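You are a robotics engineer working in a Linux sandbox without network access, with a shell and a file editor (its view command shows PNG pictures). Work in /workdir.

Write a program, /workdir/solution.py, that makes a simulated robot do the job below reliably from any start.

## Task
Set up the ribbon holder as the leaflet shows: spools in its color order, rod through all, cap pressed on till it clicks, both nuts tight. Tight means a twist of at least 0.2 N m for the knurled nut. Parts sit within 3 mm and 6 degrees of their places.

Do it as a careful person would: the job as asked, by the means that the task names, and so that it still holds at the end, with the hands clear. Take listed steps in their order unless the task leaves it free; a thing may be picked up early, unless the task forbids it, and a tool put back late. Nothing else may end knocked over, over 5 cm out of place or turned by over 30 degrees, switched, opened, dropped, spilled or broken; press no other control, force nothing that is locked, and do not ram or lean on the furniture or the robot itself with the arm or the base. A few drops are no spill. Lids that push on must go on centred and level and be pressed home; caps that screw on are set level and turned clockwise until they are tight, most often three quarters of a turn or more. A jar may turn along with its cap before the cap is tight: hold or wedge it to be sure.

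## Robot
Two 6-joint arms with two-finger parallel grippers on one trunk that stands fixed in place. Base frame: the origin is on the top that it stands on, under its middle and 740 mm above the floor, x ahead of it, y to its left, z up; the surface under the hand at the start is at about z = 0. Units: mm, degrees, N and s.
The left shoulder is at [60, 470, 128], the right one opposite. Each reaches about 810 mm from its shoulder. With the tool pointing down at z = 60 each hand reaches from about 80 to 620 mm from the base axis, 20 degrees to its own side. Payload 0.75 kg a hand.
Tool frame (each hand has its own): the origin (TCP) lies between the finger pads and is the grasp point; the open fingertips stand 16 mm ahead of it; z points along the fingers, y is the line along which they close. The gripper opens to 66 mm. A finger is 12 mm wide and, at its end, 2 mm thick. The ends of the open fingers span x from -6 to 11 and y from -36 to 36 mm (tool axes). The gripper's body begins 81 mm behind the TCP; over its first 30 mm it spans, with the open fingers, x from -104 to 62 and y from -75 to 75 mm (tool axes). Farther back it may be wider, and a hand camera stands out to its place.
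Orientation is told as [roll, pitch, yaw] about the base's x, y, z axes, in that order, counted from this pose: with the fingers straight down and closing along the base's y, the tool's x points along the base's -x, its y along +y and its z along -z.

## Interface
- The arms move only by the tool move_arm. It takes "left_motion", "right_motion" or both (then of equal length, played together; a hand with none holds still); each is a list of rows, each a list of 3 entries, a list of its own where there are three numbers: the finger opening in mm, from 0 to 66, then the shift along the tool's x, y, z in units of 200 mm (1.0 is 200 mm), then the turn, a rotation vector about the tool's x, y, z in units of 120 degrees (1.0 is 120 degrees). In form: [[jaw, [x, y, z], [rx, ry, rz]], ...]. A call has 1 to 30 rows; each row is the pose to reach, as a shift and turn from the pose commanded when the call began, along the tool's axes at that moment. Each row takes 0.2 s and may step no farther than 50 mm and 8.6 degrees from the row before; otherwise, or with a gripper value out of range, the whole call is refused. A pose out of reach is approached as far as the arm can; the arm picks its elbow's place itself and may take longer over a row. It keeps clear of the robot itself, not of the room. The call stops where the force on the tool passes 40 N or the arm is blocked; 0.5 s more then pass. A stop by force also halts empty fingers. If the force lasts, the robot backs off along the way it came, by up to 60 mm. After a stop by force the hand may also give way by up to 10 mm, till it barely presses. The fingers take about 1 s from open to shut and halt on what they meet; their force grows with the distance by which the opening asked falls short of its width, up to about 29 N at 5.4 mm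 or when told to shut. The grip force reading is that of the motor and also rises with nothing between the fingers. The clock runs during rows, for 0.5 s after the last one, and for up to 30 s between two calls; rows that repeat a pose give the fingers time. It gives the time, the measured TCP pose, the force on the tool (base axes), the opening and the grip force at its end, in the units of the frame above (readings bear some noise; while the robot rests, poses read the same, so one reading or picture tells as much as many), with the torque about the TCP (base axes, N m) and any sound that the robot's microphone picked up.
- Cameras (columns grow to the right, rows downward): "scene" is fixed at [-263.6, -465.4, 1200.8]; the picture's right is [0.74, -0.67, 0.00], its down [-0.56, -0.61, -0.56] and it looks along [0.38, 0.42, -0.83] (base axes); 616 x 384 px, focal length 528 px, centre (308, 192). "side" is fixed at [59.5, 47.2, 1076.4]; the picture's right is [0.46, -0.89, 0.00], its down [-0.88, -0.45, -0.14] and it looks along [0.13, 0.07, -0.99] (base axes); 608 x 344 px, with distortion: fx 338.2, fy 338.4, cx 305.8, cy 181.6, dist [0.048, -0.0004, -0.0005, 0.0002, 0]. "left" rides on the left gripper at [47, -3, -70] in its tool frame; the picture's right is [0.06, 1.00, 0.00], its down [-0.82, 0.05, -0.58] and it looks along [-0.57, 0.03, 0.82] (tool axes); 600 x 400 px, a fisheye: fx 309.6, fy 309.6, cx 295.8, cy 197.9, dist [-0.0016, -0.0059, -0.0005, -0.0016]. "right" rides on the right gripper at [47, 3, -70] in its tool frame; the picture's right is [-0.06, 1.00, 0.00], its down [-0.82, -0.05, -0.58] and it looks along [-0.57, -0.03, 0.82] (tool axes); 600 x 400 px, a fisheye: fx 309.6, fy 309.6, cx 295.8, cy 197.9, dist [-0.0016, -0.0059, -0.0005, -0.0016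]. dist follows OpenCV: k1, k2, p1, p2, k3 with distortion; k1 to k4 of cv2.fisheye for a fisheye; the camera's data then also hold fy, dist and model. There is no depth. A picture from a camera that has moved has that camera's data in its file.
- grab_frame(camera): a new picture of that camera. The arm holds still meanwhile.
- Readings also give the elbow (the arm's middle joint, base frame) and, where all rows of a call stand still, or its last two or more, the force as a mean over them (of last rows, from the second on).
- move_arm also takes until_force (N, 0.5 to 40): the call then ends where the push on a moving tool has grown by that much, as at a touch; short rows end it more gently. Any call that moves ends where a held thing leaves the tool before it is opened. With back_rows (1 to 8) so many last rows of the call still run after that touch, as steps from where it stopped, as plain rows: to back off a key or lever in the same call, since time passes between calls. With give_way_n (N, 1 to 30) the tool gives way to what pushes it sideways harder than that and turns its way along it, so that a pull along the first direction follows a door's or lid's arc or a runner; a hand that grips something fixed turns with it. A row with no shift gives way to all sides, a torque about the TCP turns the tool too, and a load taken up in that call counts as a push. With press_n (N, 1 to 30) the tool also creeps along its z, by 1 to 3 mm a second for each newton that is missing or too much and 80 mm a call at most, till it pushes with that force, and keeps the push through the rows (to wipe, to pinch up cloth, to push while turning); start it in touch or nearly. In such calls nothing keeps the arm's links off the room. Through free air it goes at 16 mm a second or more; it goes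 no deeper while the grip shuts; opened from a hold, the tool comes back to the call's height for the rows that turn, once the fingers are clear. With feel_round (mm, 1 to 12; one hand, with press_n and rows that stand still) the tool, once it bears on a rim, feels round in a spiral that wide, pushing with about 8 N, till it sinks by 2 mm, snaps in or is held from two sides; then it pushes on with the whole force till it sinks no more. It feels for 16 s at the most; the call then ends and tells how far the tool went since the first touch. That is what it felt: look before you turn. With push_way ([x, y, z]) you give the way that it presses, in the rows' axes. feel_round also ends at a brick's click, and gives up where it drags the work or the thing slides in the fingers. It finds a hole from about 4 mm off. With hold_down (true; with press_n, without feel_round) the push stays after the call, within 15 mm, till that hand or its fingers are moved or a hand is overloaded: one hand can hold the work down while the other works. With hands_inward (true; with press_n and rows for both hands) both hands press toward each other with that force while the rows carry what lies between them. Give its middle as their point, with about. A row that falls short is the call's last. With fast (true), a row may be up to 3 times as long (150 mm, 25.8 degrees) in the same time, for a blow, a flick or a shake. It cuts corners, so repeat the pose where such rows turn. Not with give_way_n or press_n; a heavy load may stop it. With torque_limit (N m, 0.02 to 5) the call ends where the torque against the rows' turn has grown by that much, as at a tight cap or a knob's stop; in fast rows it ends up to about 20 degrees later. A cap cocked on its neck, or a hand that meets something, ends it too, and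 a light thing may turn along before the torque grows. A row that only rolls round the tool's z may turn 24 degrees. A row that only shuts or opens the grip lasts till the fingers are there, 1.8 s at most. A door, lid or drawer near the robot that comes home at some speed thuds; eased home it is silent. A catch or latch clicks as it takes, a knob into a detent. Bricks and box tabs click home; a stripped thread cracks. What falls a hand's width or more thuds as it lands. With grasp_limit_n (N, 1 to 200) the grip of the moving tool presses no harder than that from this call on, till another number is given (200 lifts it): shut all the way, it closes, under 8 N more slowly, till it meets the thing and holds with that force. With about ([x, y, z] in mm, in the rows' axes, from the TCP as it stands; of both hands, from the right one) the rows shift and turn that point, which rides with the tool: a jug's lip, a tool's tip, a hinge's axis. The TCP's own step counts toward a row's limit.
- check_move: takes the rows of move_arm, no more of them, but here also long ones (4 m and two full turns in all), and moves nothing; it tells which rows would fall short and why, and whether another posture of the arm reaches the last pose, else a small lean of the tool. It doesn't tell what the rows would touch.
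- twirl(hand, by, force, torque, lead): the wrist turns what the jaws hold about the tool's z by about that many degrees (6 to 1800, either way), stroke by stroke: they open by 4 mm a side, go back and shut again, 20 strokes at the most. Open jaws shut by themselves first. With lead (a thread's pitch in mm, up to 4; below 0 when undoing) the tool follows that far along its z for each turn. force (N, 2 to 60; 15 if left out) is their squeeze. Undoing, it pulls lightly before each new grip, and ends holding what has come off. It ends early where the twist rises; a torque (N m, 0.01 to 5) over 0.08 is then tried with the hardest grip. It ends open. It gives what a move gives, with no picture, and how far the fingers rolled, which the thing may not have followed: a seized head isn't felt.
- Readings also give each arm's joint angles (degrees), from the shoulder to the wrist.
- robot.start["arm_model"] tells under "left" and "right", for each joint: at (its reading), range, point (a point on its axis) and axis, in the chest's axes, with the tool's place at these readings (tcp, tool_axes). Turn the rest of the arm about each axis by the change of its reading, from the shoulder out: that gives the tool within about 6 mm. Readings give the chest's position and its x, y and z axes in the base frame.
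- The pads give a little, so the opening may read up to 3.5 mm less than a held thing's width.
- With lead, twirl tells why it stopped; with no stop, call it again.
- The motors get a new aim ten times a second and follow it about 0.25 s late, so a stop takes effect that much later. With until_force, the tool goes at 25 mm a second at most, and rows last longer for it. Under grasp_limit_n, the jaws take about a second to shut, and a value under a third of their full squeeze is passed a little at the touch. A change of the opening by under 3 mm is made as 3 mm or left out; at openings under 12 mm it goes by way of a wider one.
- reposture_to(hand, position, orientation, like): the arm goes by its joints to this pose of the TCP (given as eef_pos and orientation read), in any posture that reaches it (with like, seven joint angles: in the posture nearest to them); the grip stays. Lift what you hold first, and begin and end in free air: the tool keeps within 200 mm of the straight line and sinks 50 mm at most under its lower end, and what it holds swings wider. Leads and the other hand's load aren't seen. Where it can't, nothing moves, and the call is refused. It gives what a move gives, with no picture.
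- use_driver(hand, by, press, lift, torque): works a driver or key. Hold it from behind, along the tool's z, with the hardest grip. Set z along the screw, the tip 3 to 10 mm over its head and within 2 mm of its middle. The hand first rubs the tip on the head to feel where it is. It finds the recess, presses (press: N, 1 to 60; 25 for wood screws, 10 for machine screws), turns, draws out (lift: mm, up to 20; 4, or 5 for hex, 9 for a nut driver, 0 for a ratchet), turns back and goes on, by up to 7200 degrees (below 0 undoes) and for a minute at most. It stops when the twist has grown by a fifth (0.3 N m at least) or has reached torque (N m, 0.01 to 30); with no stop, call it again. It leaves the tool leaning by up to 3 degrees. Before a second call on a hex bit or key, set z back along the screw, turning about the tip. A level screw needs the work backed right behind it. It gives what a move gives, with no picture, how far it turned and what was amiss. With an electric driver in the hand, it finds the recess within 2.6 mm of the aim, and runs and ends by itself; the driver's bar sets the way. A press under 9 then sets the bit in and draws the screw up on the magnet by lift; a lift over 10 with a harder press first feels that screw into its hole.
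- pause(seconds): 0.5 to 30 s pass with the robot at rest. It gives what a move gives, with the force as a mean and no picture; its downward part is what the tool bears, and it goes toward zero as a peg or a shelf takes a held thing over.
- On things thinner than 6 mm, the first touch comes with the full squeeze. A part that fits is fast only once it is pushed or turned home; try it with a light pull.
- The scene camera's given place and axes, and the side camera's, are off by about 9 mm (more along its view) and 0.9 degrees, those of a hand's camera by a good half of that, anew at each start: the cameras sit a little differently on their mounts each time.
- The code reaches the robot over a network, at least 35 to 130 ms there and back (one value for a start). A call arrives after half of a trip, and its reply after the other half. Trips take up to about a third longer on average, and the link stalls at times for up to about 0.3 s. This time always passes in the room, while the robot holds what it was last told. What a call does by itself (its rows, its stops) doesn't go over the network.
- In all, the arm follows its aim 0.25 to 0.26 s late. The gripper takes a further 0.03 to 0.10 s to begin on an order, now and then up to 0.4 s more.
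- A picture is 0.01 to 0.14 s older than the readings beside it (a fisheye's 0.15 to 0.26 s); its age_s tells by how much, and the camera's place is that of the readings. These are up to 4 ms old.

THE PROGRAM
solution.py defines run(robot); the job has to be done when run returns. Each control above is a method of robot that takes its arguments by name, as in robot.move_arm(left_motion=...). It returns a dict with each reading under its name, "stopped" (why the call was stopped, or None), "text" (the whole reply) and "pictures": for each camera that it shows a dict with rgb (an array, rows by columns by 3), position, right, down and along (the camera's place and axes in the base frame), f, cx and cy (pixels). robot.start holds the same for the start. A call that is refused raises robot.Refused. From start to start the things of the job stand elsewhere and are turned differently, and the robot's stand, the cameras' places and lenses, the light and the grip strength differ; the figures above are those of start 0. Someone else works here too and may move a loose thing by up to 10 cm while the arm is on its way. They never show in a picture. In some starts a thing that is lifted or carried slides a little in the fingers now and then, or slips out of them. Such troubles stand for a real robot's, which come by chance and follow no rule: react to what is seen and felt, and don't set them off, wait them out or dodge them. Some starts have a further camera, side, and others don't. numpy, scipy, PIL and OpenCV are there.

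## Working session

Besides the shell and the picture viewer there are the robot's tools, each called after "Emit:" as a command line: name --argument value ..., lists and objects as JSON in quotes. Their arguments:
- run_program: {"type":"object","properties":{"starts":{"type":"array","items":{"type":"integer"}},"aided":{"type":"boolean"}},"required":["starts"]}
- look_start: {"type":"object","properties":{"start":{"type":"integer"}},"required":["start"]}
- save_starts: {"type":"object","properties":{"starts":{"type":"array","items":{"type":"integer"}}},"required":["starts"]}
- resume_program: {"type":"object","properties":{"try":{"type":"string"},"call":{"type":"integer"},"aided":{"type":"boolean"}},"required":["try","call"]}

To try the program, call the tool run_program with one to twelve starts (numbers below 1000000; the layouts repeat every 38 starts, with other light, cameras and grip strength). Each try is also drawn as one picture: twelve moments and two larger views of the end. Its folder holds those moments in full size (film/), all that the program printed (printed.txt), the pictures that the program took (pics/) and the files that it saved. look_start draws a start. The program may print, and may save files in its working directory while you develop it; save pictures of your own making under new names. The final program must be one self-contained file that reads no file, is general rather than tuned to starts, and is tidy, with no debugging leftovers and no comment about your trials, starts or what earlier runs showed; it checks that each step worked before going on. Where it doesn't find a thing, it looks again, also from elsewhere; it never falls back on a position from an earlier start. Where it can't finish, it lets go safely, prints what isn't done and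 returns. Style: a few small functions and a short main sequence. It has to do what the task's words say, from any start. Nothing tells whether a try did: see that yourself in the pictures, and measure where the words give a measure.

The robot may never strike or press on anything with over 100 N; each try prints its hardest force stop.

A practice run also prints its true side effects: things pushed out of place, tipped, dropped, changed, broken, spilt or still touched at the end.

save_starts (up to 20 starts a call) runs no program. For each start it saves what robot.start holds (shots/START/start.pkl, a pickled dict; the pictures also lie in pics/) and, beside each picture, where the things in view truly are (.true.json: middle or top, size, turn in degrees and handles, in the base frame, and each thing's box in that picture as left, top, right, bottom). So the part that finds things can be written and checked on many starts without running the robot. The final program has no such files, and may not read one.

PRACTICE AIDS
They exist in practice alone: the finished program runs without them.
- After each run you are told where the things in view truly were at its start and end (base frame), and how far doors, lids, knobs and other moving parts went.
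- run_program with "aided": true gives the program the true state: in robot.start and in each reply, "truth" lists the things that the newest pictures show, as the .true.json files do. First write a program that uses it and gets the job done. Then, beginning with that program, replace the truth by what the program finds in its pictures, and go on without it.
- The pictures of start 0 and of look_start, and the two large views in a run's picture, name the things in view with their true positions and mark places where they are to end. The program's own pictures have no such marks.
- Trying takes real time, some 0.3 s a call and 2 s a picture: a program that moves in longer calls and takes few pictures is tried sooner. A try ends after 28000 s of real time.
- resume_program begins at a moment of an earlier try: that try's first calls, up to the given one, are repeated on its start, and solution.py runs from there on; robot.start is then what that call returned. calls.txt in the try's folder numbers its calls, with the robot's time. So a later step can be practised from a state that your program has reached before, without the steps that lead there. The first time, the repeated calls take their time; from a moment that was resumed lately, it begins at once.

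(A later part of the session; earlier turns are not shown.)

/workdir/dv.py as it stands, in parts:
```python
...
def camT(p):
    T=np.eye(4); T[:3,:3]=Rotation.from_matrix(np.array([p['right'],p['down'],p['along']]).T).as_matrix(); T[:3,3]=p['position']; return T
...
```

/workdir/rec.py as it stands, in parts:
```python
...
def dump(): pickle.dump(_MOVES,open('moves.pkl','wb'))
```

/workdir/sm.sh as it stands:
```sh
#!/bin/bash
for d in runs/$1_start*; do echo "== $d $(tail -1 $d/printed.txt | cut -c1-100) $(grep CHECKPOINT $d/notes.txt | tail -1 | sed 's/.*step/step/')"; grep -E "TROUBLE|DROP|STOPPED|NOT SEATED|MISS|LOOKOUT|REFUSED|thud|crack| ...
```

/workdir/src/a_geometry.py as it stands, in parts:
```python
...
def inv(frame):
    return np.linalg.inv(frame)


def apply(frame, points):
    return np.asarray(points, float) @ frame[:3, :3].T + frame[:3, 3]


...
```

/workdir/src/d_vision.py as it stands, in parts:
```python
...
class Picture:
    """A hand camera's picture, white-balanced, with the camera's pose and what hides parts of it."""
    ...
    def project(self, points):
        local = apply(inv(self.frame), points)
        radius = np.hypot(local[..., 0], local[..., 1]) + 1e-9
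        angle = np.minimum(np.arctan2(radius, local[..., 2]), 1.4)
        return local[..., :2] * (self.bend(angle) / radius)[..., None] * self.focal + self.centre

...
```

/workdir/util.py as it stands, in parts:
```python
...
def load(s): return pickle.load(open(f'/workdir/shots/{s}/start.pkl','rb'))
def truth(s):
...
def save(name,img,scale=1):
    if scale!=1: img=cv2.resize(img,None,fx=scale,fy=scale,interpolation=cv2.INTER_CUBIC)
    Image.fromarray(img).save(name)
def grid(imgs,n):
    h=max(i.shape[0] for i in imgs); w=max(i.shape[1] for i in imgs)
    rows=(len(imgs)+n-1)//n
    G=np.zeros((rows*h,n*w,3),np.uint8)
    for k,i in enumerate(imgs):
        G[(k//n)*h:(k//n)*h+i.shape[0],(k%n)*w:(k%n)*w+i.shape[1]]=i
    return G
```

```bash
cd /workdir && cat src/g_cell.py src/h_handle.py
```

```text
# ---------------------------------------------------------------- what is where

# where the hands wait and look from, in the robot's frame: x, y, yaw and the lean back towards the robot
PARK = {'left': (295, 400, 0, 0), 'right': (285, -300, 0, 0)}
LOOKOUTS = {'left': ((195, 360, 110, 0), (130, 190, 0, 15), (225, 220, 0, 0), (345, 150, 0, 0), (455, 310, 0, -8),
                     (475, 480, 0, 0), (345, 440, 0, 0), (235, 410, 0, 0)),
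            'right': ((130, -140, 0, 10), (215, -130, 0, 0), (345, -90, 0, 0), (420, -190, 0, -8), (345, -300, 0, 0),
                      (225, -270, 0, 10))}
LOOK_HEIGHT = 240.0
WORK_AREA = np.array([[-30, -460], [680, 690]])


class Thing:
    def __init__(self, kind, frame, support=None):
        self.kind, self.frame, self.support = kind, frame, support and (support, frame.copy())

    @property
    def body(self):
        return self.kind.shape, self.frame

    def apart(self, other):
        return norm(self.frame[:2, 3] - other.frame[:2, 3]) > 15 and gap(self.body, other.body) > -1.5


def raised(frame, height):
    return shifted(frame, Z * max(0.0, height - frame[2, 3]))


class Cell:
    """The arms and all that is known of the table, in the holder's frame."""

    def __init__(self, robot):
        self.arms = self.left, self.right = Arm(robot, 'left'), Arm(robot, 'right')
        self.left.other, self.right.other = self.right, self.left
        self.fixed, self.loose, self.seated, self.views = [(HOLDER, ORIGIN)], [], [], []
        self.leaflet, self.drawn = None, False

    def obstacles(self, without=None):
        return self.fixed + [thing.body for thing in self.loose + self.seated if thing is not without]

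    def ground(self, point):
        """The height of what a part would lie on there; None outside the work area."""
        place = apply(inv(self.left.base), point)[:2]
        if ((place > WORK_AREA[0]) & (place < WORK_AREA[1])).all():
            return FLOOR if HOLDER.distances(np.array([[point[0], point[1], FLOOR / 2]]))[0] < 0 else TABLE
        return None

    def room(self, bodies, without=None):
        """The least distance of bodies from the table and from all other things."""
        least = min(apply(frame, shape.corners)[:, 2].min() - TABLE for shape, frame in bodies)
        return min(least, *(gap(body, other) for body in bodies for other in self.obstacles(without)))

    def station(self, arm, x, y, yaw, lean):
        return hand_pose(apply(arm.base, (x, y, LOOK_HEIGHT)), yaw, Y * lean)

    def way(self, arm, goal, *beyond):
        """Poses that lead up, across and down to a goal, clear of all things and of the robot; None if none do."""
        middle = self.station(arm, *PARK[arm.side])
        ways = [[raised(arm.tool, height), raised(goal, height), goal] for height in (0, 90, 120, 160, 210)]
        for goals in ways + [[raised(arm.tool, 160), middle, raised(goal, 160), goal]]:
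            try:
                route = arm.route(goals, 15)
            except Trouble:
                continue
            tools = [arm.forward(angles + arm.offsets) for angles in route]
            bodies = [(make_fingers(arm.jaw if arm.thing is None else round(arm.opening)), ORIGIN), (HAND, ORIGIN)]
            bodies += [(arm.thing.kind.shape, arm.held)] if arm.thing else []
            rooms = np.array([self.room([(shape, tool @ frame) for shape, frame in bodies], arm.thing) for tool in tools])
            steps = np.arange(len(tools))
            wanted = np.minimum(np.minimum(rooms[0] - 1 + steps, rooms[-1] - 1 + steps[::-1]), 12)
            if (rooms >= wanted).all() and arm.accepts(arm.route([*goals, *beyond], 15)):
                return goals
        return None

    def make_room(self, arm):
        """Parks the other arm, unless it holds something."""
        for other in self.arms:
            park = self.station(other, *PARK[other.side])
            if other is not arm and other.thing is None and norm(other.tool[:3, 3] - park[:3, 3]) > 30:
                self.follow(other, park)

    def travel(self, arm, goal):
        self.make_room(arm)
        self.follow(arm, goal)

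    def follow(self, arm, goal):
        if arm.lost and arm.tool[2, 3] > 40:
            arm.restart()
        goals = self.way(arm, goal)
        if goals is None:
            raise Trouble(f'there is no way for the {arm.side} arm to {goal[:3, 3].round()}')
        arm.move(*goals)
        miss = twist(inv(goal) @ arm.tool)
        if arm.reply['stopped'] or norm(miss[:3]) > 16 or norm(miss[3:]) > 3:
            log('MISS', goal[:3, 3], miss)
            arm.lost = True
            raise Trouble(f'the {arm.side} arm was held up on its way')

    def watch(self, arm, target, yaws, lean, distance):
        """Takes a hand to where its camera sees a point at a slant, facing the first of some headings that it can."""
        for yaw in yaws:
            tool = backed(hand_pose(target, yaw, pose(turn=Z * yaw)[:3, 1] * -lean), distance)
            if arm.posture(tool) is not None and self.way(arm, tool):
                return self.travel(arm, tool)
        raise Trouble(f'the {arm.side} camera cannot be brought to {np.round(target)}')

    def look(self, arm):
        picture = arm.look()
        self.mask(picture)
        return picture

    def mask(self, picture):
        picture.hiding = [(HOLDER, ORIGIN)] + [thing.body for thing in self.seated]
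        if self.leaflet is not None:
            picture.clear *= 1 - picture.covered(LEAFLET, self.leaflet)

    def survey(self, shift=(0, 0)):
        """Pictures of the whole work area from above."""
        self.views = []
        for arm in self.arms:
            for x, y, yaw, lean in LOOKOUTS[arm.side]:
                try:
                    self.travel(arm, self.station(arm, x + shift[0], y + shift[1], yaw, lean))
                    self.views.append(self.look(arm))
                except Trouble as trouble:
                    log('LOOKOUT', trouble)
                    continue

    def find(self, kind, pictures, count=1):
        """Adds up to so many parts of a kind from the pictures to the loose things; returns how many."""
        found = []
        for rank, (rest, support) in enumerate(kind.rests):
            found += [(score * (0.85 if rank else 1), Thing(kind, frame, support))
                      for score, frame in sightings(kind, rest, pictures, self.ground) if score > 0.15]
            best = []
            for score, thing in sorted(found, key=lambda each: -each[0]):
                others = self.loose + self.seated + [other for _, other in best]
                if len(best) < count and all(thing.apart(other) for other in others):
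                    best.append((score, thing))
            if sum(score > 0.3 for score, _ in best) == count:
                break
        log('find', kind.name, [(round(float(score), 2), twist(thing.frame)[[0, 1, 2, 5]].round().astype(int).tolist()) for score, thing in best])
        self.loose += [thing for _, thing in best]
        self.fixed += [thing.support for _, thing in best if thing.support]
        return len(best)

    def take_stock(self):
        """Finds in the last survey all parts that are not yet in their seats."""
        stale = [thing.support for thing in self.loose]
        self.fixed, self.loose = [body for body in self.fixed if not any(body is each for each in stale)], []
        for kind, count in PARTS.items():
            count -= sum(thing.kind is kind for thing in self.seated)
            if count:
                self.find(kind, self.views, count)

    def find_leaflet(self):
        guess = self.left.base @ pose((495, 80, TABLE))
        shifts = np.array([[x, y, 0] for x in range(-60, 61, 5) for y in range(-260, 261, 10)])
        pictures = [picture for picture in self.views if picture.frame[0, 3] > guess[0, 3] - 230]
        found = fit(LEAFLET, pictures, seek(LEAFLET, pictures, guess, shifts, range(-12, 13, 3))[0],
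                    (10, 15, 1, 0.3, 1, 3), (12, 8, 4, 3))
        log('leaflet', twist(found.frame), found.share, found.count)
        return found.frame if found.share > 0.35 and found.count > 100 else None


def read_order(leaflet, pictures):
    """The spools' colours from left to right in the leaflet's view from above; None if they can't be read."""
    slope = unit(np.array([152.0, 0, 265]))
    votes = np.zeros((5, len(SPOOLS)))
    for place in range(5):
        patch = np.array([slope * up - Y * (96 + 19 * place + aside) for up in range(52, 69, 2) for aside in (-3, 0, 3)])
        for picture in pictures:
            pixels = picture.project(apply(leaflet, patch))
            if picture.shows(pixels).all() and norm(picture.frame[:3, 3] - apply(leaflet, patch[0])) < 420:
                votes[place] += [sample(picture.mask(colour), pixels).mean() for colour in SPOOLS]
    order = [list(SPOOLS)[best] for best in votes.argmax(1)]
    log('order', order, votes.max(1), votes.sum(1))
    sure = votes.max(1) > np.maximum(0.5, 0.65 * votes.sum(1))
    return order if len(set(order)) == 5 and sure.all() else None


def spot_holder(arm, picture):
    """Sets the arm's base roughly from a picture of the holder; returns whether it showed."""
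    patches = [cells for cells in blobs(picture, 'holder', 25) if 9 * len(cells) > 5000]
    if patches:
        guess = pose(max(patches, key=len).mean(0))
        frame = seek(HOLDER, [picture], guess, level_grid(110, 5), range(-12, 13, 4))[0]
        found = fit(HOLDER, [picture], frame, (15, 15, 15, 4, 4, 4), (20, 12, 12, 8, 4, 4, 3, 2))
        log(arm.side, 'spot', found.share, found.count, twist(found.frame))
        if found.share > 0.5 and found.count > 60:
            arm.base = inv(pose(found.frame[:3, 3] * [1, 1, 0])) @ arm.base
            return True
    return False


def get_ready(cell):
    """Calibrates both arms, finds the parts and reads the leaflet; returns the colour order."""
    left, right = cell.arms
    right.restart(cell.station(right, *PARK['right']))
    for x, y in ((300, 230), (300, 110), (220, 250), (400, 200), (220, 80)):
        left.restart(cell.station(left, x, y, 0, 0))
        if spot_holder(left, left.look()):
            break
    else:
        raise Trouble('the holder is nowhere to be seen')
    Calibration(left).run()
    left.move(cell.station(left, *PARK['left']))
    right.base = left.base
    Calibration(right).run()
    for shift in ((0, 0), (-25, 40), (20, -50)):
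        cell.survey(shift)
        leaflet = cell.find_leaflet()
        order = leaflet is not None and read_order(leaflet, cell.views)
        if order:
            break
    else:
        raise Trouble('the leaflet could not be read')
    cell.leaflet = leaflet
    cell.fixed.append((LEAFLET, leaflet))
    for picture in cell.views:
        cell.mask(picture)
    cell.take_stock()
    return order


# ---------------------------------------------------------------- picking and placing

STANDOFF = 45.0
Plan = namedtuple('Plan', 'cost arm hold width start goal')


def jaw_for(width):
    return min(OPEN, round(width + 12))


def holds(cell, arm, thing, frame, grip):
    """The ways to have a thing in this grip at a pose, as (cost, the thing's pose), the cheapest first."""
    hold, width, _ = grip
    hand = (make_fingers(jaw_for(width)), HAND)
    frames = [frame @ symmetry for symmetry in thing.kind.symmetries]
    leans = [angle_between((each @ hold)[:3, 2], -Z) for each in frames]
    rated = []
    for index in np.argsort(leans):
        lean, tool = leans[index], frames[index] @ hold
        if lean > min([62] + [cost + 10 for cost, _ in rated]):
            break
        tools = tool, backed(tool, STANDOFF / 2), backed(tool, STANDOFF), shifted(tool, Z * STANDOFF)
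        postures = [arm.posture(each) for each in tools[::3]]
        if all(angles is not None for angles in postures):
            room = min(cell.room([(shape, each) for shape in hand], thing) for each in tools)
            strain = max(0, 35 - postures[1][2]) + abs(postures[0][5]) / 20
            if room > 0.3:
                rated.append((lean + strain + 12 * max(0, 2.5 - room) + max(0, 8 - room), frames[index]))
    return sorted(rated, key=lambda each: each[0])


def plans(cell, thing, start, goal, arms=None):
    """The ways in which one arm can take a thing from one pose to another, the cheapest first."""
    found = []
    for arm in arms or cell.arms:
        near = all(norm((frame[:3, 3] - arm.shoulder)[:2]) < 740 for frame in (start, goal))
        for grip in thing.kind.grips if near else ():
            ends = holds(cell, arm, thing, goal, grip)
            starts = holds(cell, arm, thing, start, grip) if ends else []
            found += [Plan(first + last + grip[2], arm, *grip[:2], begin, end)
                      for first, begin in starts[:6] for last, end in ends[:1]]
    return sorted(found, key=lambda plan: plan.cost)


def workable(cell, options):
    """The first plan for which the hand has a way to the thing; None if there is none."""
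    for plan in options[:12]:
        tool = plan.start @ plan.hold
        cell.make_room(plan.arm)
        if cell.way(plan.arm, backed(tool, STANDOFF), tool):
            return plan
        log('  refused', plan.arm.side, twist(tool))
    return None


def approach(cell, thing, plan):
    """Brings the hand before a thing; returns its camera's picture."""
    if plan is None:
        raise Trouble(f'no hand can get at the {thing.kind.name}')
    log('approach', thing.kind.name, plan.arm.side, 'cost', round(plan.cost), twist(plan.start @ plan.hold))
    cell.travel(plan.arm, backed(plan.start @ plan.hold, STANDOFF))
    return cell.look(plan.arm)


def shut_on(thing, plan, frame):
    """Goes in to a thing at a pose and grips it."""
    arm, tool = plan.arm, frame @ plan.hold
    arm.jaw = float(jaw_for(plan.width))
    arm.run_up(backed(tool, 22), -15 * tool[:3, 2], 1.5, 2)
    arm.move(tool, speed=5)
    if arm.reply['stopped'] or twist(inv(arm.tool) @ tool)[2] > 5:
        log('  short', twist(inv(arm.tool) @ tool), arm.force)
        raise Trouble(f'the fingers do not get round the {thing.kind.name}')
    arm.set_jaw(0)
    slip = twist(inv(arm.tool) @ tool)
    log('  closed', arm.opening, slip, arm.force, arm.reply[arm.side + '_grip_force'])
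    if not max(0.5, plan.width - 4.5) < arm.opening < plan.width + 2:
        raise Trouble(f'the fingers missed the {thing.kind.name}')
    arm.thing, arm.width = thing, arm.opening
    arm.held = pose(slip[:3] * [1, 0, 1], slip[3:] * [0, 1, 0]) @ inv(plan.hold)


def pick(cell, thing, plan):
    """Looks at a loose thing from near by, grips it and lifts it."""
    picture = approach(cell, thing, plan)
    score, thing.frame = refit(thing.kind.rough, [picture], plan.start)
    log('  seen', score, thing.frame[:3, 3] - plan.start[:3, 3], twist(thing.frame @ inv(plan.start))[3:])
    keep('seen', picture, [thing.body])
    if score < 0.2:
        raise Trouble(f'the {thing.kind.name} is not where it was')
    shut_on(thing, plan, thing.frame)
    if thing.kind is DIVIDER:
        draw_out(cell, plan.arm)
    thing.support = None
    plan.arm.move(shifted(plan.arm.tool, Z * 30), speed=8)


def draw_out(cell, arm):
    """Slides the dividers' block, by the divider in the hand, until the arm has room to take each of them."""
    normal = unit(arm.thing.frame[:3, 1] * [1, 1, 0])
    normal *= np.sign(normal @ (arm.thing.frame[:3, 3] - arm.shoulder))
    row = [thing for thing in cell.loose if thing.kind is DIVIDER and thing.support]
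    for distance in range(0, 41, 4):
        if all(norm((thing.frame[:3, 3] + distance * normal - arm.shoulder)[:2]) > 175 for thing in row):
            break
    if distance and arm.thing.support and not cell.drawn:
        log('  draw', distance)
        start = arm.tool[:3, 3]
        arm.move(shifted(arm.tool, normal * (distance + 1)), speed=3, learn=False)
        for thing in row:
            shift = normal * (normal @ (arm.tool[:3, 3] - start) - 1)
            thing.frame, thing.support[1][:] = shifted(thing.frame, shift), shifted(thing.support[1], shift)
        cell.drawn = True


def let_go(arm):
    """Opens the fingers and backs off; returns what they held."""
    thing, arm.thing = arm.thing, None
    if thing:
        thing.frame = arm.tool @ arm.held
    arm.set_jaw(max(arm.jaw, jaw_for(arm.opening)))
    arm.move(backed(arm.tool, STANDOFF), speed=10)
    arm.set_jaw(OPEN)
    return thing


def spots(cell, thing):
    """Poses in which a thing could lie on the table between the arms, the roomiest and handiest first."""
    rated = []
    for rest, support in thing.kind.rests:
        for x, y, yaw in np.mgrid[140:421:20, -120:121:30, 0:180:45].reshape(3, -1).T if support is None else ():
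            frame = pose(apply(cell.left.base, (x, y, 0)) * [1, 1, 0] + Z * TABLE, Z * yaw) @ rest
            room = min(gap((thing.kind.shape, frame), other, 35) for other in cell.obstacles(thing))
            if room > 8 and cell.ground(frame[:3, 3]) == TABLE:
                rated.append((np.hypot(x - 240, 2 * y) / 10 + yaw / 45 - room, frame))
        if rated:
            break
    return [frame for _, frame in sorted(rated, key=lambda each: each[0])]


def lay_down(cell, arm, frame):
    cell.travel(arm, shifted(frame, Z * 25) @ inv(arm.held))
    sight(cell, arm)
    tool = frame @ inv(arm.held)
    arm.move(shifted(tool, Z * 8), speed=4)
    arm.move(shifted(tool, -Z), speed=3, learn=False)
    log('  laid', miss_of(arm, frame), arm.force)
    let_go(arm)


def fetch(cell, thing, seat):
    """Gets a thing into a hand that can seat it, by way of the table if need be; returns the plan."""
    options = plans(cell, thing, thing.frame, seat)
    plan = workable(cell, [plan for plan in options if plan.cost < 90])
    if plan is None:
        for spot in spots(cell, thing)[:12]:
            relay = plans(cell, thing, spot, seat) and workable(cell, plans(cell, thing, thing.frame, spot))
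            if relay:
                pick(cell, thing, relay)
                lay_down(cell, relay.arm, relay.goal)
                options = plans(cell, thing, thing.frame, seat)
                break
        plan = workable(cell, options)
    pick(cell, thing, plan)
    return plan


def miss_of(arm, frame):
    """How far the held thing is from a pose: shift and turn, along the holder's axes."""
    now = arm.tool @ arm.held
    return np.r_[now[:3, 3] - frame[:3, 3], twist(now @ inv(frame))[3:]]


def sight_holder(cell, arm, picture):
    """The holder's pose as the arm that took a picture has to take it."""
    others = [thing.body for thing in cell.seated]
    picture.hiding = others + [(each.thing.kind.shape, each.tool @ each.held) for each in cell.arms if each.thing]
    holder = fit(HOLDER, [picture], ORIGIN, (1.5, 1.5, 1.5, 0.3, 0.3, 0.3), (8, 4, 3, 2), pose(arm.tool[:3, 3]))
    log('  holder', holder.share, holder.count, twist(holder.frame @ pose(arm.tool[:3, 3])) - np.r_[arm.tool[:3, 3], 0, 0, 0])
    picture.hiding = others + [(HOLDER, holder.frame)]
    return holder.frame if holder.count > 25 else ORIGIN


def sight(cell, arm):
    """Finds how the thing sits in the fingers; returns the holder's pose as the arm has to take it."""
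    picture, shape = cell.look(arm), arm.thing.kind.shape
    found = fit(shape, [picture], arm.tool @ arm.held, (2, 0.5, 2, 1, 4, 1), (12, 8, 4, 3, 2), arm.tool)
    log('  sight', found.share, found.count, twist(inv(arm.tool) @ found.frame @ inv(arm.held)))
    arm.held = inv(arm.tool) @ found.frame
    holder = sight_holder(cell, arm, picture)
    keep('sight', picture, [(shape, found.frame), (HOLDER, holder)])
    return holder


def sits(kind, pictures, seat):
    """Whether the pictures show a part in its seat."""
    found = fit(kind.shape, pictures, seat, (2, 2, 2, 3, 3, 3), (8, 4, 3, 2))
    miss = twist(inv(seat) @ found.frame)
    log('  check', kind.name, found.share, found.count, found.frame[:3, 3] - seat[:3, 3], twist(found.frame @ inv(seat))[3:])
    keep('check', pictures[0], [(kind.shape, found.frame)])
    return found.share > 0.25 and norm(miss[:3]) < 5
```

```bash
cd /workdir && cat src/i_steps.py src/j_main.py; cat t47.py dv.py show.py
```

```text
# ---------------------------------------------------------------- the steps

ROD_SEAT = pose((0, -WALL_OUT - 11.4, ROD_HEIGHT))
CAP_SEAT = pose((0, WALL_OUT + 12, ROD_HEIGHT))
BAR_SEAT = pose((STUD_X, 0, COLLAR_TOP + 5.4))
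NUT_HEIGHT, NUT_TRAVEL = 38.5, 6.0
TIGHT, FREE_TWIST = 0.38, 0.1  # N m: the twist to reach, and the most that the wrist's own friction adds to it
# sideways shifts to try, in this order, where something does not go in
SEARCH = np.array([(0, 0), (0, 0), (0, 1), (0, -1), (1, 0), (-1, 0), (0, 2), (0, -2), (1, 1), (-1, -1), (1, -1), (-1, 1)])


def lower(arm, place, heights):
    """Lowers the held thing through heights over its place; returns whether nothing held it up."""
    for height in heights:
        arm.move(shifted(place, Z * height) @ inv(arm.held), speed=3, learn=False)
        log('  going', height, miss_of(arm, place), arm.force)
        if miss_of(arm, place)[2] > height + 3.3:
            return False
    return True


def set_in(cell, arm, seat):
    """Lowers a divider, a spool or the bar into its seat; returns the holder's pose for the arm."""
    depth = {DIVIDER: 14, BAR: 20}.get(arm.thing.kind, 48)
    cell.travel(arm, shifted(seat, Z * (depth + 14)) @ inv(arm.held))
    for x, y in SEARCH:
        aim = shifted(sight(cell, arm) @ seat, (x, y, 0))
        arm.run_up(shifted(aim, Z * (depth + 4)) @ inv(arm.held), Z * 10, 1.0, 3)
        if lower(arm, aim, [*range(depth - 6, 0, -8), -1]):
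            holder = sight(cell, arm)
            aim = place = holder @ seat
            for _ in range(4):
                if abs(miss_of(arm, place)[1]) < 1:
                    break
                aim = shifted(aim, -Y * 0.5 * miss_of(arm, place)[1])
                lower(arm, aim, (6, -1))
            log('  down', miss_of(arm, place), arm.force)
            if miss_of(arm, place)[2] < 2.5:
                return holder
        arm.move(shifted(aim, Z * (depth + 14)) @ inv(arm.held), speed=4, learn=False)
    raise Trouble(f'the {arm.thing.kind.name} does not go in')


def sight_rod(cell, arm):
    """Finds the rod in the hand, with the other hand's camera on its tip; returns the holder's pose for this arm."""
    pictures = [cell.look(each) for each in (arm, arm.other)]
    holders = [sight_holder(cell, each, picture) for each, picture in zip((arm, arm.other), pictures)]
    pictures[1].hiding = pictures[0].hiding
    pictures[1].frame = holders[0] @ inv(holders[1]) @ pictures[1].frame
    guesses = [arm.tool @ pose(turn=Y * droop) @ arm.held for droop in np.arange(-9, 6, 0.75)]
    fits = [fit(ROD.shape, pictures, guess, (1, 0.5, 1, 1, 2, 1), (5, 4, 3, 2), arm.tool) for guess in guesses]
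    log('  counts', [each.count for each in fits])
    found = max(fits, key=lambda each: each.count)
    log('  rod', found.share, found.count, twist(inv(arm.tool) @ found.frame @ inv(arm.held)), 'tip', apply(inv(holders[0]) @ found.frame, Y * ROD_LENGTH))
    keep('roda', pictures[0], [(ROD.shape, found.frame), (HOLDER, holders[0])])
    keep('rodb', pictures[1], [(ROD.shape, found.frame), (HOLDER, holders[0])])
    arm.held = inv(arm.tool) @ found.frame
    return holders[0]


def rod_tool(arm, place, tip):
    """The tool's pose that holds the rod in line with its place, with its tip at this y."""
    return place @ pose(Y * (tip - ROD_LENGTH - ROD_SEAT[1, 3])) @ inv(arm.held)


def feed(arm, place, tips):
    """Pushes the rod's tip on to one y after another; returns whether nothing held it up."""
    for tip in tips:
        tool = rod_tool(arm, place, tip)
        arm.move(tool, speed=4, learn=False)
        log('  feed', tip, miss_of(arm, tool @ arm.held), arm.force)
        if tool[1, 3] - arm.tool[1, 3] > 3.3:
            return False
    return True


def thread_rod(cell, arm, seat):
    """Pushes the rod through both walls and all between; returns the holder's pose for the arm."""
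    cell.travel(arm, shifted(rod_tool(arm, seat, -WALL_OUT - 20), Z * 8))
    cell.watch(arm.other, (0, -WALL_OUT - 25, ROD_HEIGHT), (0, -15, 15, -30), 37, 80)
    arm.run_up(rod_tool(arm, sight_rod(cell, arm) @ seat, -WALL_OUT - 8), -10 * Y)
    for x, z in SEARCH * 1.5:
        holder = sight_rod(cell, arm)
        place = shifted(holder @ seat, (x, 0, z))
        arm.run_up(rod_tool(arm, place, -WALL_OUT - 4), -10 * Y, 1.2)
        if feed(arm, place, (-WALL_OUT + 6, -WALL_OUT + 14)):
            break
        feed(arm, place, [-WALL_OUT - 8])
    else:
        raise Trouble('the rod does not go into the holder')
    cell.follow(arm.other, cell.station(arm.other, *PARK[arm.other.side]))
    pivot = holder @ pose((0, -WALL_IN, ROD_HEIGHT - 0.5))
    for edge in (-59, -21, 17, 55, WALL_IN):
        for x, z in SEARCH * 4 / (edge + WALL_IN):
            place = pivot @ pose(turn=np.degrees([z, 0, -x])) @ pose((0, WALL_IN, -ROD_HEIGHT)) @ seat
            feed(arm, place, [edge - 8])
            if feed(arm, place, (edge + 6, edge + 13)):
                break
        else:
            raise Trouble('the rod does not go through')
    feed(arm, holder @ seat, [ROD_SEAT[1, 3] + ROD_LENGTH + 1.5])
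    return holder


def back_rod(cell, arm):
    """Takes hold of the head of the rod in the holder."""
    rod = next(thing for thing in cell.seated if thing.kind is ROD)
    plan = workable(cell, plans(cell, rod, ROD_SEAT, ROD_SEAT, [arm]))
    shut_on(rod, plan, sight_holder(cell, arm, approach(cell, rod, plan)) @ plan.start)


def press_cap(cell, arm, seat):
    """Presses the cap on until it clicks, while the other hand backs the rod; returns the holder's pose."""
    cell.travel(arm, shifted(seat, Y * 32) @ inv(arm.held))
    back_rod(cell, arm.other)
    arm.snapped = False
    for x, z in SEARCH[:8] * 1.2:
        holder = sight(cell, arm)
        place = shifted(holder @ seat, (x, 0, z))
        tool = place @ inv(arm.held)
        arm.run_up(shifted(tool, Y * 21), Y * 10)
        arm.move(shifted(tool, Y * 10), speed=3, learn=False)
        log('  cap on', miss_of(arm, place), arm.force)
        if miss_of(arm, place)[1] < 13.5:
            arm.move(shifted(tool, Y * 2), speed=3, learn=False)
            for force in range(8, 37, 4):
                arm.other.press(Y * min(force + 8, 30))
                arm.press(-Y * force)
                log('  cap', force, miss_of(arm, place), arm.force, 'other', arm.other.tool[:3, 3], arm.other.force)
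                if arm.snapped or arm.reply['stopped']:
                    break
            arm.set_jaw(0)
            arm.other.set_jaw(0)
        if arm.snapped:
            let_go(arm.other)
            return holder
        arm.move(shifted(tool, Y * 32), speed=3, learn=False)
    raise Trouble('the cap does not click on')


def stand_nut(cell, arm, seat):
    """Stands the held nut on the tip of its stud; returns the holder's pose for the arm."""
    cell.travel(arm, shifted(seat, Z * (NUT_TRAVEL + 17)) @ inv(arm.held))
    for x, y in SEARCH * 0.8:
        holder = sight(cell, arm)
        aim = shifted(holder @ seat, (x, y, NUT_TRAVEL))
        arm.run_up(shifted(aim, Z * 7) @ inv(arm.held), Z * 10, 0.6, 4)
        lower(arm, aim, [-1.5])
        if miss_of(arm, aim)[2] < 1.6:
            return holder
        arm.move(shifted(aim, Z * 17) @ inv(arm.held), speed=4, learn=False)
    raise Trouble('the nut does not go on its stud')


def regrip_nut(cell, arm, place, height):
    """Winds the wrist back and grips the nut anew; returns how far it still is above its seat."""
    arm.set_jaw(38)
    arm.spin(160)
    tool = hand_pose(place[:3, 3] + Z * (height + 11), heading(-arm.tool[:3, 0]))
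    arm.run_up(tool, Z * 8, 0.8, 4)
    picture = cell.look(arm)
    found = fit(NUT.shape, [picture], shifted(place, Z * height), (1, 1, 3, 1, 1, 1), (12, 8, 4, 3, 2))
    log('  nut', found.share, found.count, found.frame[:3, 3] - place[:3, 3])
    if found.share < 0.35 or found.frame[2, 3] - place[2, 3] > NUT_TRAVEL + 2:
        keep('nut', picture, [(NUT.shape, found.frame)])
        raise Trouble('the nut is not on its stud')
    arm.set_jaw(0)
    arm.press(-Z * 5, 2)
    return found.frame[2, 3] - place[2, 3]


def tighten(arm):
    """Turns the nut step by step until it is tight, the fingers slide or the wrist is spent; returns the twist."""
    most, hard_steps = 0.0, 0
    while most < TIGHT and hard_steps < 9 and arm.command[5] > -155 and not arm.reply['stopped']:
        hard_steps += most > 2 * FREE_TWIST
        arm.spin(arm.command[5] - (4 if hard_steps else 9))
        most = max(most, arm.torque[2])
        log('    turn', arm.angles[5], arm.tool[:3, 3], arm.force, arm.torque * 10, arm.opening) if most > 0.15 else 0
    return most


def screw_nut(cell, arm, seat):
    """Runs a nut down its stud and tightens it; returns the holder's pose for the arm."""
    holder = stand_nut(cell, arm, seat)
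    nut, arm.thing = arm.thing, None
    height, twists = NUT_TRAVEL, []
    for _ in range(16):
        height = regrip_nut(cell, arm, holder @ seat, height)
        if height > 1.6:
            arm.spin(-160)
            height -= 0.9
        else:
            twists.append(tighten(arm))
            log('  twists', twists)
            if twists[-1] >= TIGHT or sum(twist > 0.2 + FREE_TWIST for twist in twists) > 1:
                arm.set_jaw(38)
                arm.spin(0)
                return holder
            height = max(0.0, height - 0.8)
    raise Trouble('the nut does not get tight')


# ---------------------------------------------------------------- the job

SURVEY_SHIFTS = ((0, 0), (-25, 40), (20, -50))


def free_hand(cell, arm):
    """Takes an empty hand away from whatever it was at."""
    if arm.thing is None or arm.thing in cell.seated:
        if arm.jaw < OPEN:
            let_go(arm)
        arm.move(raised(arm.tool, min(arm.tool[2, 3] + 40, 110)), speed=10)


def install(cell, kind, seat, action):
    """Gets a part into its seat; after a mishap it frees the hands, looks over the table and starts anew."""
    for attempt in range(7):
        try:
            if not any(arm.thing for arm in cell.arms):
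                things = [thing for thing in cell.loose if thing.kind is kind]
                if not things:
                    raise Trouble(f'no {kind.name} is to be seen')
                thing = max(things, key=lambda each: norm(each.frame[:3, 3] - cell.left.shoulder))
                plan = fetch(cell, thing, seat)
            holder = action(cell, plan.arm, plan.goal)
            let_go(plan.arm)
            if not sits(kind, [cell.look(plan.arm)], holder @ plan.goal):
                log('NOT SEATED')
            thing.frame = plan.goal
            cell.loose.remove(thing)
            return cell.seated.append(thing)
        except Trouble as trouble:
            log('TROUBLE', trouble)
            last = trouble
            for arm in cell.arms:
                free_hand(cell, arm)
            if any(arm.thing for arm in cell.arms):
                raise
            cell.survey(SURVEY_SHIFTS[attempt % 3])
            for picture in cell.views:
                keep('survey', picture, [], 1)
            cell.take_stock()
    raise last


def steps(order):
    """The job's steps in their order, as (kind of part, its seat, how it gets there)."""
    return [*((DIVIDER, pose((0, slot * PITCH, 38)), set_in) for slot in (-1.5, -0.5, 0.5, 1.5)),
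            *((SPOOLS[colour], pose((0, (2 - bay) * PITCH, 38)), set_in) for bay, colour in enumerate(order)),
            (ROD, ROD_SEAT, thread_rod), (CAP, CAP_SEAT, press_cap), (BAR, BAR_SEAT, set_in),
            *((NUT, pose((STUD_X, side * STUD_Y, NUT_HEIGHT)), screw_nut) for side in (-1, 1))]
from dv import *
def loadck(f):
    D=pickle.load(open(f,'rb')); K={k.name:k for k in PARTS}
    cell=Cell.__new__(Cell); cell.views=[]; cell.drawn=True; cell.leaflet=D['leaflet']
    cell.fixed=[(HOLDER,ORIGIN),(LEAFLET,cell.leaflet)]+[(K[n].rests[0][1],f) for n,f in D['sup']]
    def th(name,frame,sup):
        t=Thing(K[name],frame); t.support=None if sup is None else next((b for b in cell.fixed if b[1] is sup),None); return t
    cell.loose=[th(*t) for t in D['loose']]; cell.seated=[th(*t) for t in D['seated']]
    arms=[]
    for d in D['arms']:
        a=Arm.__new__(Arm); a.__dict__.update(d); a.accepts=lambda r:True; arms.append(a)
    cell.arms=cell.left,cell.right=tuple(arms); cell.left.other,cell.right.other=cell.right,cell.left
    return cell
def elbow(arm,angles):
    frame=arm.base@arm.chest
    for axis,point,change in list(zip(arm.axes,arm.points,angles-arm.rest))[:2]:
        turn=pose(turn=axis*change); turn[:3,3]=point-turn[:3,:3]@point; frame=frame@turn
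    return apply(frame,arm.points[2])
if __name__=='__main__':
  cell=loadck('runs/030_start4/ck0113.pkl'); L=cell.left
  print(L.shoulder,L.points)
  for x,y,z,yaw in ((170,400,240,110),(195,360,240,110),(163,394,240,90),(215,310,240,110),(130,190,240,0),(235,410,240,0),(210,450,240,0),(145,317,47,-60),(145,317,92,-60),(145,317,120,-60),(145,317,160,-60),(60,295,47,-90),(60,295,120,-90),(60,295,210,-90),(85,280,92,-90),(35,241,17,-90),(35,241,120,-90)):
    T=hand_pose(apply(L.base,(x,y,z)),yaw); a=L.posture(T,0); print(x,y,z,round(np.hypot(x-60,y-470)),a,None if a is None else (elbow(L,a),elbow(L,a)-L.shoulder))
import sys,glob
from util import *
def loadsrc(names):
    g=globals()
    for n in names: exec(compile(open(glob.glob(f'/workdir/src/{n}_*.py')[0]).read(),n,'exec'),g)
loadsrc(sorted(f[13] for f in glob.glob('/workdir/src/*.py')))
def camT(p):
    T=np.eye(4); T[:3,:3]=Rotation.from_matrix(np.array([p['right'],p['down'],p['along']]).T).as_matrix(); T[:3,3]=p['position']; return T
def readT(r,h):
    T=np.eye(4); T[:3,:3]=Rotation.from_euler('xyz',r[h+'_orientation'],degrees=True).as_matrix(); T=T@DOWN; T[:3,3]=r[h+'_eef_pos']; return T
def draw(pic,items,s=2,reach=2,crop=None):
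    im=cv2.resize(np.clip(pic.rgb*170,0,255).astype(np.uint8),None,fx=s,fy=s,interpolation=cv2.INTER_CUBIC)
    for sh,T in items:
        P,f,n,w=match_edges(pic,sh,T,reach)
        px=pic.project(apply(T,P)) if len(P) else []
        for a,b,ww in zip(px,f,w):
            ok=ww>.3 and np.linalg.norm(a-b)<1
            cv2.circle(im,tuple(np.round(((a+.5)*s-.5)*16).astype(int)),14,(255,0,255) if ok else (255,0,0) if ww>.3 else (0,0,255),-1,cv2.LINE_AA,4)
    if crop: im=im[int(crop[1]*s):int(crop[3]*s),int(crop[0]*s):int(crop[2]*s)]
    return im
from scipy.spatial import cKDTree
def shots(run):
    L=pickle.load(open(f'/workdir/runs/{run}/log.pkl','rb')); out=[]; last=L[0][2]; tag=None
    for name,kw,r in L[1:]:
        if name=='grab_frame':
            c=kw['camera']
            out.append(dict(cam=c,data=r['pictures'][c],reply=last,tag=kw['tag']))
        elif 'clock' in r: last=r
    return L[0][2],out
def gains_of(p):
    im=p['rgb'][10:140,60:540].reshape(-1,3).astype(float)+1
    hsv=cv2.cvtColor(np.float32(im[None]),cv2.COLOR_RGB2HSV)[0]
    ok=(hsv[:,1]<.35)&(hsv[:,2]>70)&(im[:,2]>.9*im[:,1])
    return TABLE_RGB/np.median(im[ok],0)
def fitdims(build,D,items,free,iters=6,reach=3,prior={},sig=(5,5,5,3,3,3),verbose=True):
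    """items: list of [pictures,T]"""
    D=dict(D)
    for it in range(iters):
        S=build(D); disp=[]
        for k in free:
            S2=build({**D,k:D[k]+.01})
            key=lambda s:np.c_[s.points,s.faces.sum(1)*2]
            j=cKDTree(key(S2)).query(key(S))[1]; d=(S2.points[j]-S.points); d-=S.tangents*(d*S.tangents).sum(1,keepdims=True)
            d[np.linalg.norm(d,axis=1)>.05]=0
            disp.append(d/.01)
        disp=np.stack(disp,1); tree=cKDTree(S.points)
        A=np.zeros((len(free),)*2); b=np.zeros(len(free)); sh=[]; rs=[]
        for item in items:
            pics,T=item[:2]; sg=item[2] if len(item)>2 else sig
            f=fit(S,pics,T,sg,(reach,2)); item[1]=T=f.frame; sh.append(f.share)
            Js=[];ms=[];ws=[]
            for p in pics:
                m=match_edges(p,S,T,reach)
                if not len(m[0]): continue
                miss,J=edge_system(p,m,T,T)
                Js.append(np.c_[J,(disp[tree.query(m[0])[1]]*J[:,None,:3]).sum(2)]); ms.append(miss); ws.append(m[3]/(1+(miss/(.35*reach))**2)**2)
            if not Js: continue
            J=np.vstack(Js);miss=np.concatenate(ms);w=np.concatenate(ws); rs.append(np.sqrt((w*miss**2).sum()/w.sum()))
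            H=J.T@(J*w[:,None]); g=J.T@(w*miss); H[:6,:6]+=np.diag(1/np.square(sg))
            K=np.linalg.solve(H[:6,:6],H[:6,6:]); A+=H[6:,6:]-H[6:,:6]@K; b+=g[6:]-K.T@g[:6]
        A+=np.eye(len(free))*.5
        st=np.linalg.solve(A,b)
        for k,s in zip(free,st): D[k]=float(D[k]+s)
    if verbose: print({k:round(v,2) for k,v in D.items()},'share',np.mean(sh).round(3),'rms',np.mean(rs).round(3),'last step',np.abs(st).max().round(3))
    return D
log=print
def kept(f):
    D=pickle.load(open(f,'rb')); p=Picture(D['data'],D['frame'],np.ones(3)); p.rgb=np.float32(D['rgb'] if 'rgb' in D else D['data']['rgb']*D['gain']); p.hsv=cv2.cvtColor(cv2.GaussianBlur(p.rgb,(0,0),.8),cv2.COLOR_RGB2HSV); p.clear=np.float32(D['clear'] if 'rgb' in D else np.unpackbits(D['clear']).reshape(400,600)); return p,D['frames']
np.set_printoptions(suppress=True,linewidth=200,precision=2)

def keep(*a,**k): pass
import sys,glob
from util import *
from PIL import Image
fs=[]
for a in sys.argv[3:]: fs+=sorted(glob.glob('/workdir/runs/'+a))
ims=[np.array(Image.open(f).convert('RGB')) for f in fs]
for im,f in zip(ims,fs): cv2.putText(im,f[14:],(10,30),0,1,(255,255,0),2)
save('/workdir/v/a.png',grid(ims,int(sys.argv[1])),float(sys.argv[2]))
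```

View /workdir/start0/pics/000_scene.png

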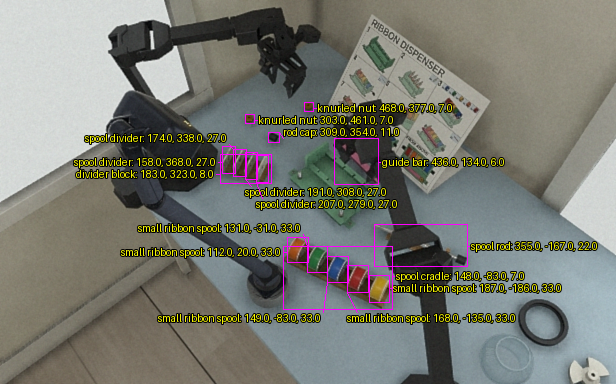

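```bash
cd /workdir && ls runs | tail -12 && ./sm.sh 030 170 20 && ls runs/030_start4 | head -30; cat util.py
```

```text
026_start0
027_start0
028_start0
029_start0
030_start1
030_start2
030_start3
030_start4
030_start5
030_start6
030_start7
030_start8
== runs/030_start1 FAILED Trouble('there is no way for the right arm to [  0. -79. 108.]') step': 8} real 688 clock 640.4
 257   laid [ 0.4 -0.1  0.6  0.1 -0.   0.2] [-3.  -5.1  5.5]
 337   laid [ 0.5  0.2  0.6  0.2 -0.1 -0.1] [ 0.3 -0.4 13.4]
 420 TROUBLE there is no way for the right arm to [  0. -79. 108.]
== runs/030_start2 DONE step': 14} real 1749 clock 1691.6
 235   laid [-0.5  0.5  0.4  0.2  0.   0. ] [0.1 1.9 9.9]
 285   laid [-0.1  0.7  0.7 -0.2  0.1  0.1] [ 1.3  1.6 10. ]
 335   laid [-0.4  0.9  0.7  0.   0.1 -0.1] [0.5 1.1 8.1]
 386   laid [-0.2  0.8  0.5  0.2 -0.1  0.1] [0.  1.8 8. ]
 689 TROUBLE no hand can get at the cap
== runs/030_start3 DONE step': 14} real 1512 clock 1483.7
 268   laid [-0.2  0.8  0.8  0.2 -0.1 -0.2] [ 0.9  1.  13.6]
 352   laid [-0.7  0.6  0.9  0.1 -0.2  0.1] [ 2.2  3.6 10.5]
 599 TROUBLE the guide bar is not where it was
== runs/030_start4 DONE step': 14} real 1949 clock 1864.6
 245 TROUBLE no hand can get at the divider
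 437 TROUBLE no hand can get at the divider
 445 STOPPED left stopped in row 5 (left hand): the arm was blocked (upper arm on something outside); the commanded pose is now the measured one
 445 MISS [-246.7  115.   238.7] [ -63.2  165.9  -22.5   14.3   -9.9 -106.7]
 445 LOOKOUT the left arm was held up on its way
 448 STOPPED left stopped in row 7 (left hand): the arm was blocked (upper arm on something outside); the commanded pose is now the measured one
 448 MISS [-151.4  143.9  239.3] [ 18.7 118.8  -4.2   0.4   0.3 -92.3]
 448 LOOKOUT the left arm was held up on its way
 628 TROUBLE no hand can get at the divider
 824 TROUBLE no hand can get at the divider
1003   laid [ 0.5  0.3  0.3  0.  -0.3 -0.1] [1.9 2.6 8.6]
1086   laid [-2.3  0.4  0.2  0.2 -0.1  0.2] [1.  1.8 9.1]
== runs/030_start5 FAILED Trouble('the divider does not go in') step': 3} real 294 clock 277.6
 262 TROUBLE the divider does not go in
== runs/030_start6 DONE step': 14} real 1409 clock 1429.2
 289   laid [ 0.1 -0.2  0.9  0.  -0.2 -0. ] [ 0.1  0.1 10.3]
 342   laid [ 0.2  0.2  1.  -0.1 -0.1  0.1] [ 1.3  0.7 10.6]
 394   laid [-0.2  0.5  0.6  0.   0.1  0. ] [ 0.8  2.9 12.3]
 446   laid [-0.5 -0.   1.   0.1  0.   0.4] [ 0.5  1.1 11.3]
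 496   laid [-0.4 -0.   0.8  0.2 -0.1 -0.2] [ 0.8 -0.3  8.7]
== runs/030_start7 FAILED Trouble('the orange spool is not where it was') step': 5} real 399 clock 376.5
 231   laid [-0.4  0.8  0.9  0.1 -0.   0.4] [-0.1  4.4 12.4]
 281   laid [-0.1 -0.5  0.8  0.  -0.   0.2] [1.2 2.3 9.6]
 291 TROUBLE the orange spool is not where it was
 359 TROUBLE the orange spool is not where it was
 363 STOPPED left stopped in row 29 (left hand): the arm was blocked; the commanded pose is now the measured one
 363 MISS [-185.3  284.1  239.5] [52.6 13.5 25.  -1.8 -2.8 24.6]
 363 LOOKOUT the left arm was held up on its way
 426 TROUBLE the orange spool is not where it was
 494 TROUBLE the orange spool is not where it was
 562 TROUBLE the orange spool is not where it was
 566 STOPPED left stopped in row 27 (left hand): the arm was blocked (upper arm on something outside); the commanded pose is now the measured one
 566 MISS [-185.3  284.1  239.5] [49.7 11.7 24.2 -1.6 -3.3 23. ]
 566 LOOKOUT the left arm was held up on its way
 629 TROUBLE the orange spool is not where it was
 697 TROUBLE the orange spool is not where it was
== runs/030_start8 FAILED Trouble('there is no way for the right arm to [  0. -79. 107.]') step': 8} real 666 clock 639.8
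 254   laid [-0.7  0.3  0.5  0.3 -0.2  0. ] [0.2 1.3 4.9]
 332   laid [-0.5  0.4  0.3  0.1  0.  -0. ] [-0.1  0.4  8.9]
 411 TROUBLE there is no way for the right arm to [  0. -79. 107.]
calls.txt
ck0113.pkl
ck0911.pkl
ck0934.pkl
ck0963.pkl
ck0986.pkl
ck1039.pkl
ck1069.pkl
ck1120.pkl
ck1149.pkl
ck1178.pkl
ck1230.pkl
ck1274.pkl
ck1301.pkl
ck1469.pkl
ck1621.pkl
film
film.png
k0305_survey1.jpg
k0305_survey1.pkl
k0305_survey10.jpg
k0305_survey10.pkl
k0305_survey11.jpg
k0305_survey11.pkl
k0305_survey12.jpg
k0305_survey12.pkl
k0305_survey13.jpg
k0305_survey13.pkl
k0305_survey14.jpg
k0305_survey14.pkl
import pickle, json, numpy as np, cv2
from PIL import Image
def load(s): return pickle.load(open(f'/workdir/shots/{s}/start.pkl','rb'))
def truth(s):
    T={}
    import glob
    out=[]
    for f in glob.glob(f'/workdir/shots/{s}/pics/*.true.json'):
        for t in json.load(open(f))['things']:
            k=(t['name'],tuple(t['centre']))
            if k not in T: T[k]=t
    return list(T.values())
def save(name,img,scale=1):
    if scale!=1: img=cv2.resize(img,None,fx=scale,fy=scale,interpolation=cv2.INTER_CUBIC)
    Image.fromarray(img).save(name)
def grid(imgs,n):
    h=max(i.shape[0] for i in imgs); w=max(i.shape[1] for i in imgs)
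    rows=(len(imgs)+n-1)//n
    G=np.zeros((rows*h,n*w,3),np.uint8)
    for k,i in enumerate(imgs):
        G[(k//n)*h:(k//n)*h+i.shape[0],(k%n)*w:(k%n)*w+i.shape[1]]=i
    return G
```

```bash
cd /workdir && cat t49.py; python - <<'E'
from util import *
for s in range(38):
    T=truth(s)
    h=[t for t in T if 'holder' in t['name'] or 'dispenser' in t['name']]
    if s==0: print(sorted(set(t['name'] for t in T))); print(h)
    print(s,[(t['centre'],t.get('yaw',t.get('turn'))) for t in h], list(load(s)['pictures']))
E
```

```text
from dv import *
rows=[]
def rect(p,xs,ys):
    G=np.stack(np.meshgrid(xs,ys,indexing='ij'),-1); P=np.dstack([G,np.zeros(G.shape[:2])])
    T=camT(p); L=apply(inv(T),P)
    if 'dist' in p and len(p['dist'])==4: px=Picture(p,T,np.ones(3)/255).project(P)
    else: px=L[...,:2]/L[...,2:]*p['f']+[p['cx'],p['cy']]
    return cv2.remap(p['rgb'],np.float32(px),None,cv2.INTER_LINEAR)
xs=np.arange(700,-100,-4.);ys=np.arange(800,-100,-4.)
ims=[]
for s in range(38):
    r=pickle.load(open(f'shots/{s}/start.pkl','rb')); p=r['pictures']['scene']
    im=rect(p,xs,ys); hsv=cv2.cvtColor(im,cv2.COLOR_RGB2HSV)
    for y in (600,):  cv2.line(im,(int((800-y)/4),0),(int((800-y)/4),200),(255,0,0))
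    for y in (110,):  cv2.line(im,(int((800-y)/4),0),(int((800-y)/4),200),(255,255,0))
    cv2.putText(im,str(s),(5,20),0,.7,(255,0,0),2); ims.append(im)
save('v/a.png',grid(ims,8),.85)
['divider block', 'guide bar', 'knurled nut', 'rod cap', 'small ribbon spool', 'spool cradle', 'spool divider', 'spool rod']
[]
0 [] ['scene', 'right', 'left', 'side']
1 [] ['scene', 'right', 'left', 'side']
2 [] ['scene', 'right', 'left', 'side']
3 [] ['scene', 'right', 'left', 'side']
4 [] ['scene', 'right', 'left', 'side']
5 [] ['scene', 'right', 'left', 'side']
6 [] ['scene', 'right', 'left', 'side']
7 [] ['scene', 'right', 'left', 'side']
8 [] ['scene', 'right', 'left', 'side']
9 [] ['scene', 'right', 'left', 'side']
10 [] ['scene', 'right', 'left', 'side']
11 [] ['scene', 'right', 'left', 'side']
12 [] ['scene', 'right', 'left', 'side']
13 [] ['scene', 'right', 'left', 'side']
14 [] ['scene', 'right', 'left', 'side']
15 [] ['scene', 'right', 'left', 'side']
16 [] ['scene', 'right', 'left', 'side']
17 [] ['scene', 'right', 'left', 'side']
18 [] ['scene', 'right', 'left', 'side']
19 [] ['scene', 'right', 'left', 'side']
20 [] ['scene', 'right', 'left', 'side']
21 [] ['scene', 'right', 'left', 'side']
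22 [] ['scene', 'right', 'left', 'side']
23 [] ['scene', 'right', 'left', 'side']
24 [] ['scene', 'right', 'left', 'side']
25 [] ['scene', 'right', 'left', 'side']
26 [] ['scene', 'right', 'left', 'side']
27 [] ['scene', 'right', 'left', 'side']
28 [] ['scene', 'right', 'left', 'side']
29 [] ['scene', 'right', 'left', 'side']
30 [] ['scene', 'right', 'left', 'side']
31 [] ['scene', 'right', 'left', 'side']
32 [] ['scene', 'right', 'left', 'side']
33 [] ['scene', 'right', 'left', 'side']
34 [] ['scene', 'right', 'left', 'side']
35 [] ['scene', 'right', 'left', 'side']
36 [] ['scene', 'right', 'left', 'side']
37 [] ['scene', 'right', 'left', 'side']
```

```bash
cd /workdir && cat > t50.py <<'E'
from dv import *
def rect(p,xs,ys,z=0):
    G=np.stack(np.meshgrid(xs,ys,indexing='ij'),-1); P=np.dstack([G,np.full(G.shape[:2],z)])
    T=camT(p); L=apply(inv(T),P)
    if 'dist' in p and len(p['dist'])==4: px=Picture(p,T,np.ones(3)/255).project(P)
    elif 'dist' in p:
        px=cv2.projectPoints(L.reshape(-1,3),np.zeros(3),np.zeros(3),np.array([[p['f'],0,p['cx']],[0,p['fy'],p['cy']],[0,0,1]]),np.array(p['dist']))[0].reshape(*G.shape[:2],2)
    else: px=L[...,:2]/L[...,2:]*p['f']+[p['cx'],p['cy']]
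    return cv2.remap(p['rgb'],np.float32(px),None,cv2.INTER_LINEAR)
if __name__=='__main__':
  ims=[];H={}
  for s in range(38):
    r=pickle.load(open(f'shots/{s}/start.pkl','rb')); p=r['pictures']['side']
    xs=np.arange(520,180,-2.);ys=np.arange(400,-100,-2.)
    im=rect(r['pictures']['scene'],xs,ys,25); hsv=cv2.cvtColor(im,cv2.COLOR_RGB2HSV)
    m=np.uint8((hsv[...,0]>45)&(hsv[...,0]<85)&(hsv[...,1]>40)); m=cv2.morphologyEx(m,cv2.MORPH_CLOSE,np.ones((7,7)))
    n,l,st,c=cv2.connectedComponentsWithStats(m); k=1+st[1:,4].argmax()
    I=np.argwhere(l==k); hy=np.percentile(ys[I[:,1]],99)-112; hx=np.percentile(xs[I[:,0]],1)+105
    H[s]=(hx,hy)
    xs=hx+np.arange(300,-500,-4.);ys=hy+np.arange(700,0,-4.)
    im=rect(p,xs,ys)
    for y in (450,500): cv2.line(im,(int((700-y)/4),0),(int((700-y)/4),200),(255,0,0))
    cv2.putText(im,'%d %d'%(s,hy),(60,20),0,.6,(255,255,0),2); ims.append(im)
  save('v/a.png',grid(ims,8),1.1); pickle.dump(H,open('holders.pkl','wb'))
E
python t50.py
```

```text
(no output)
```

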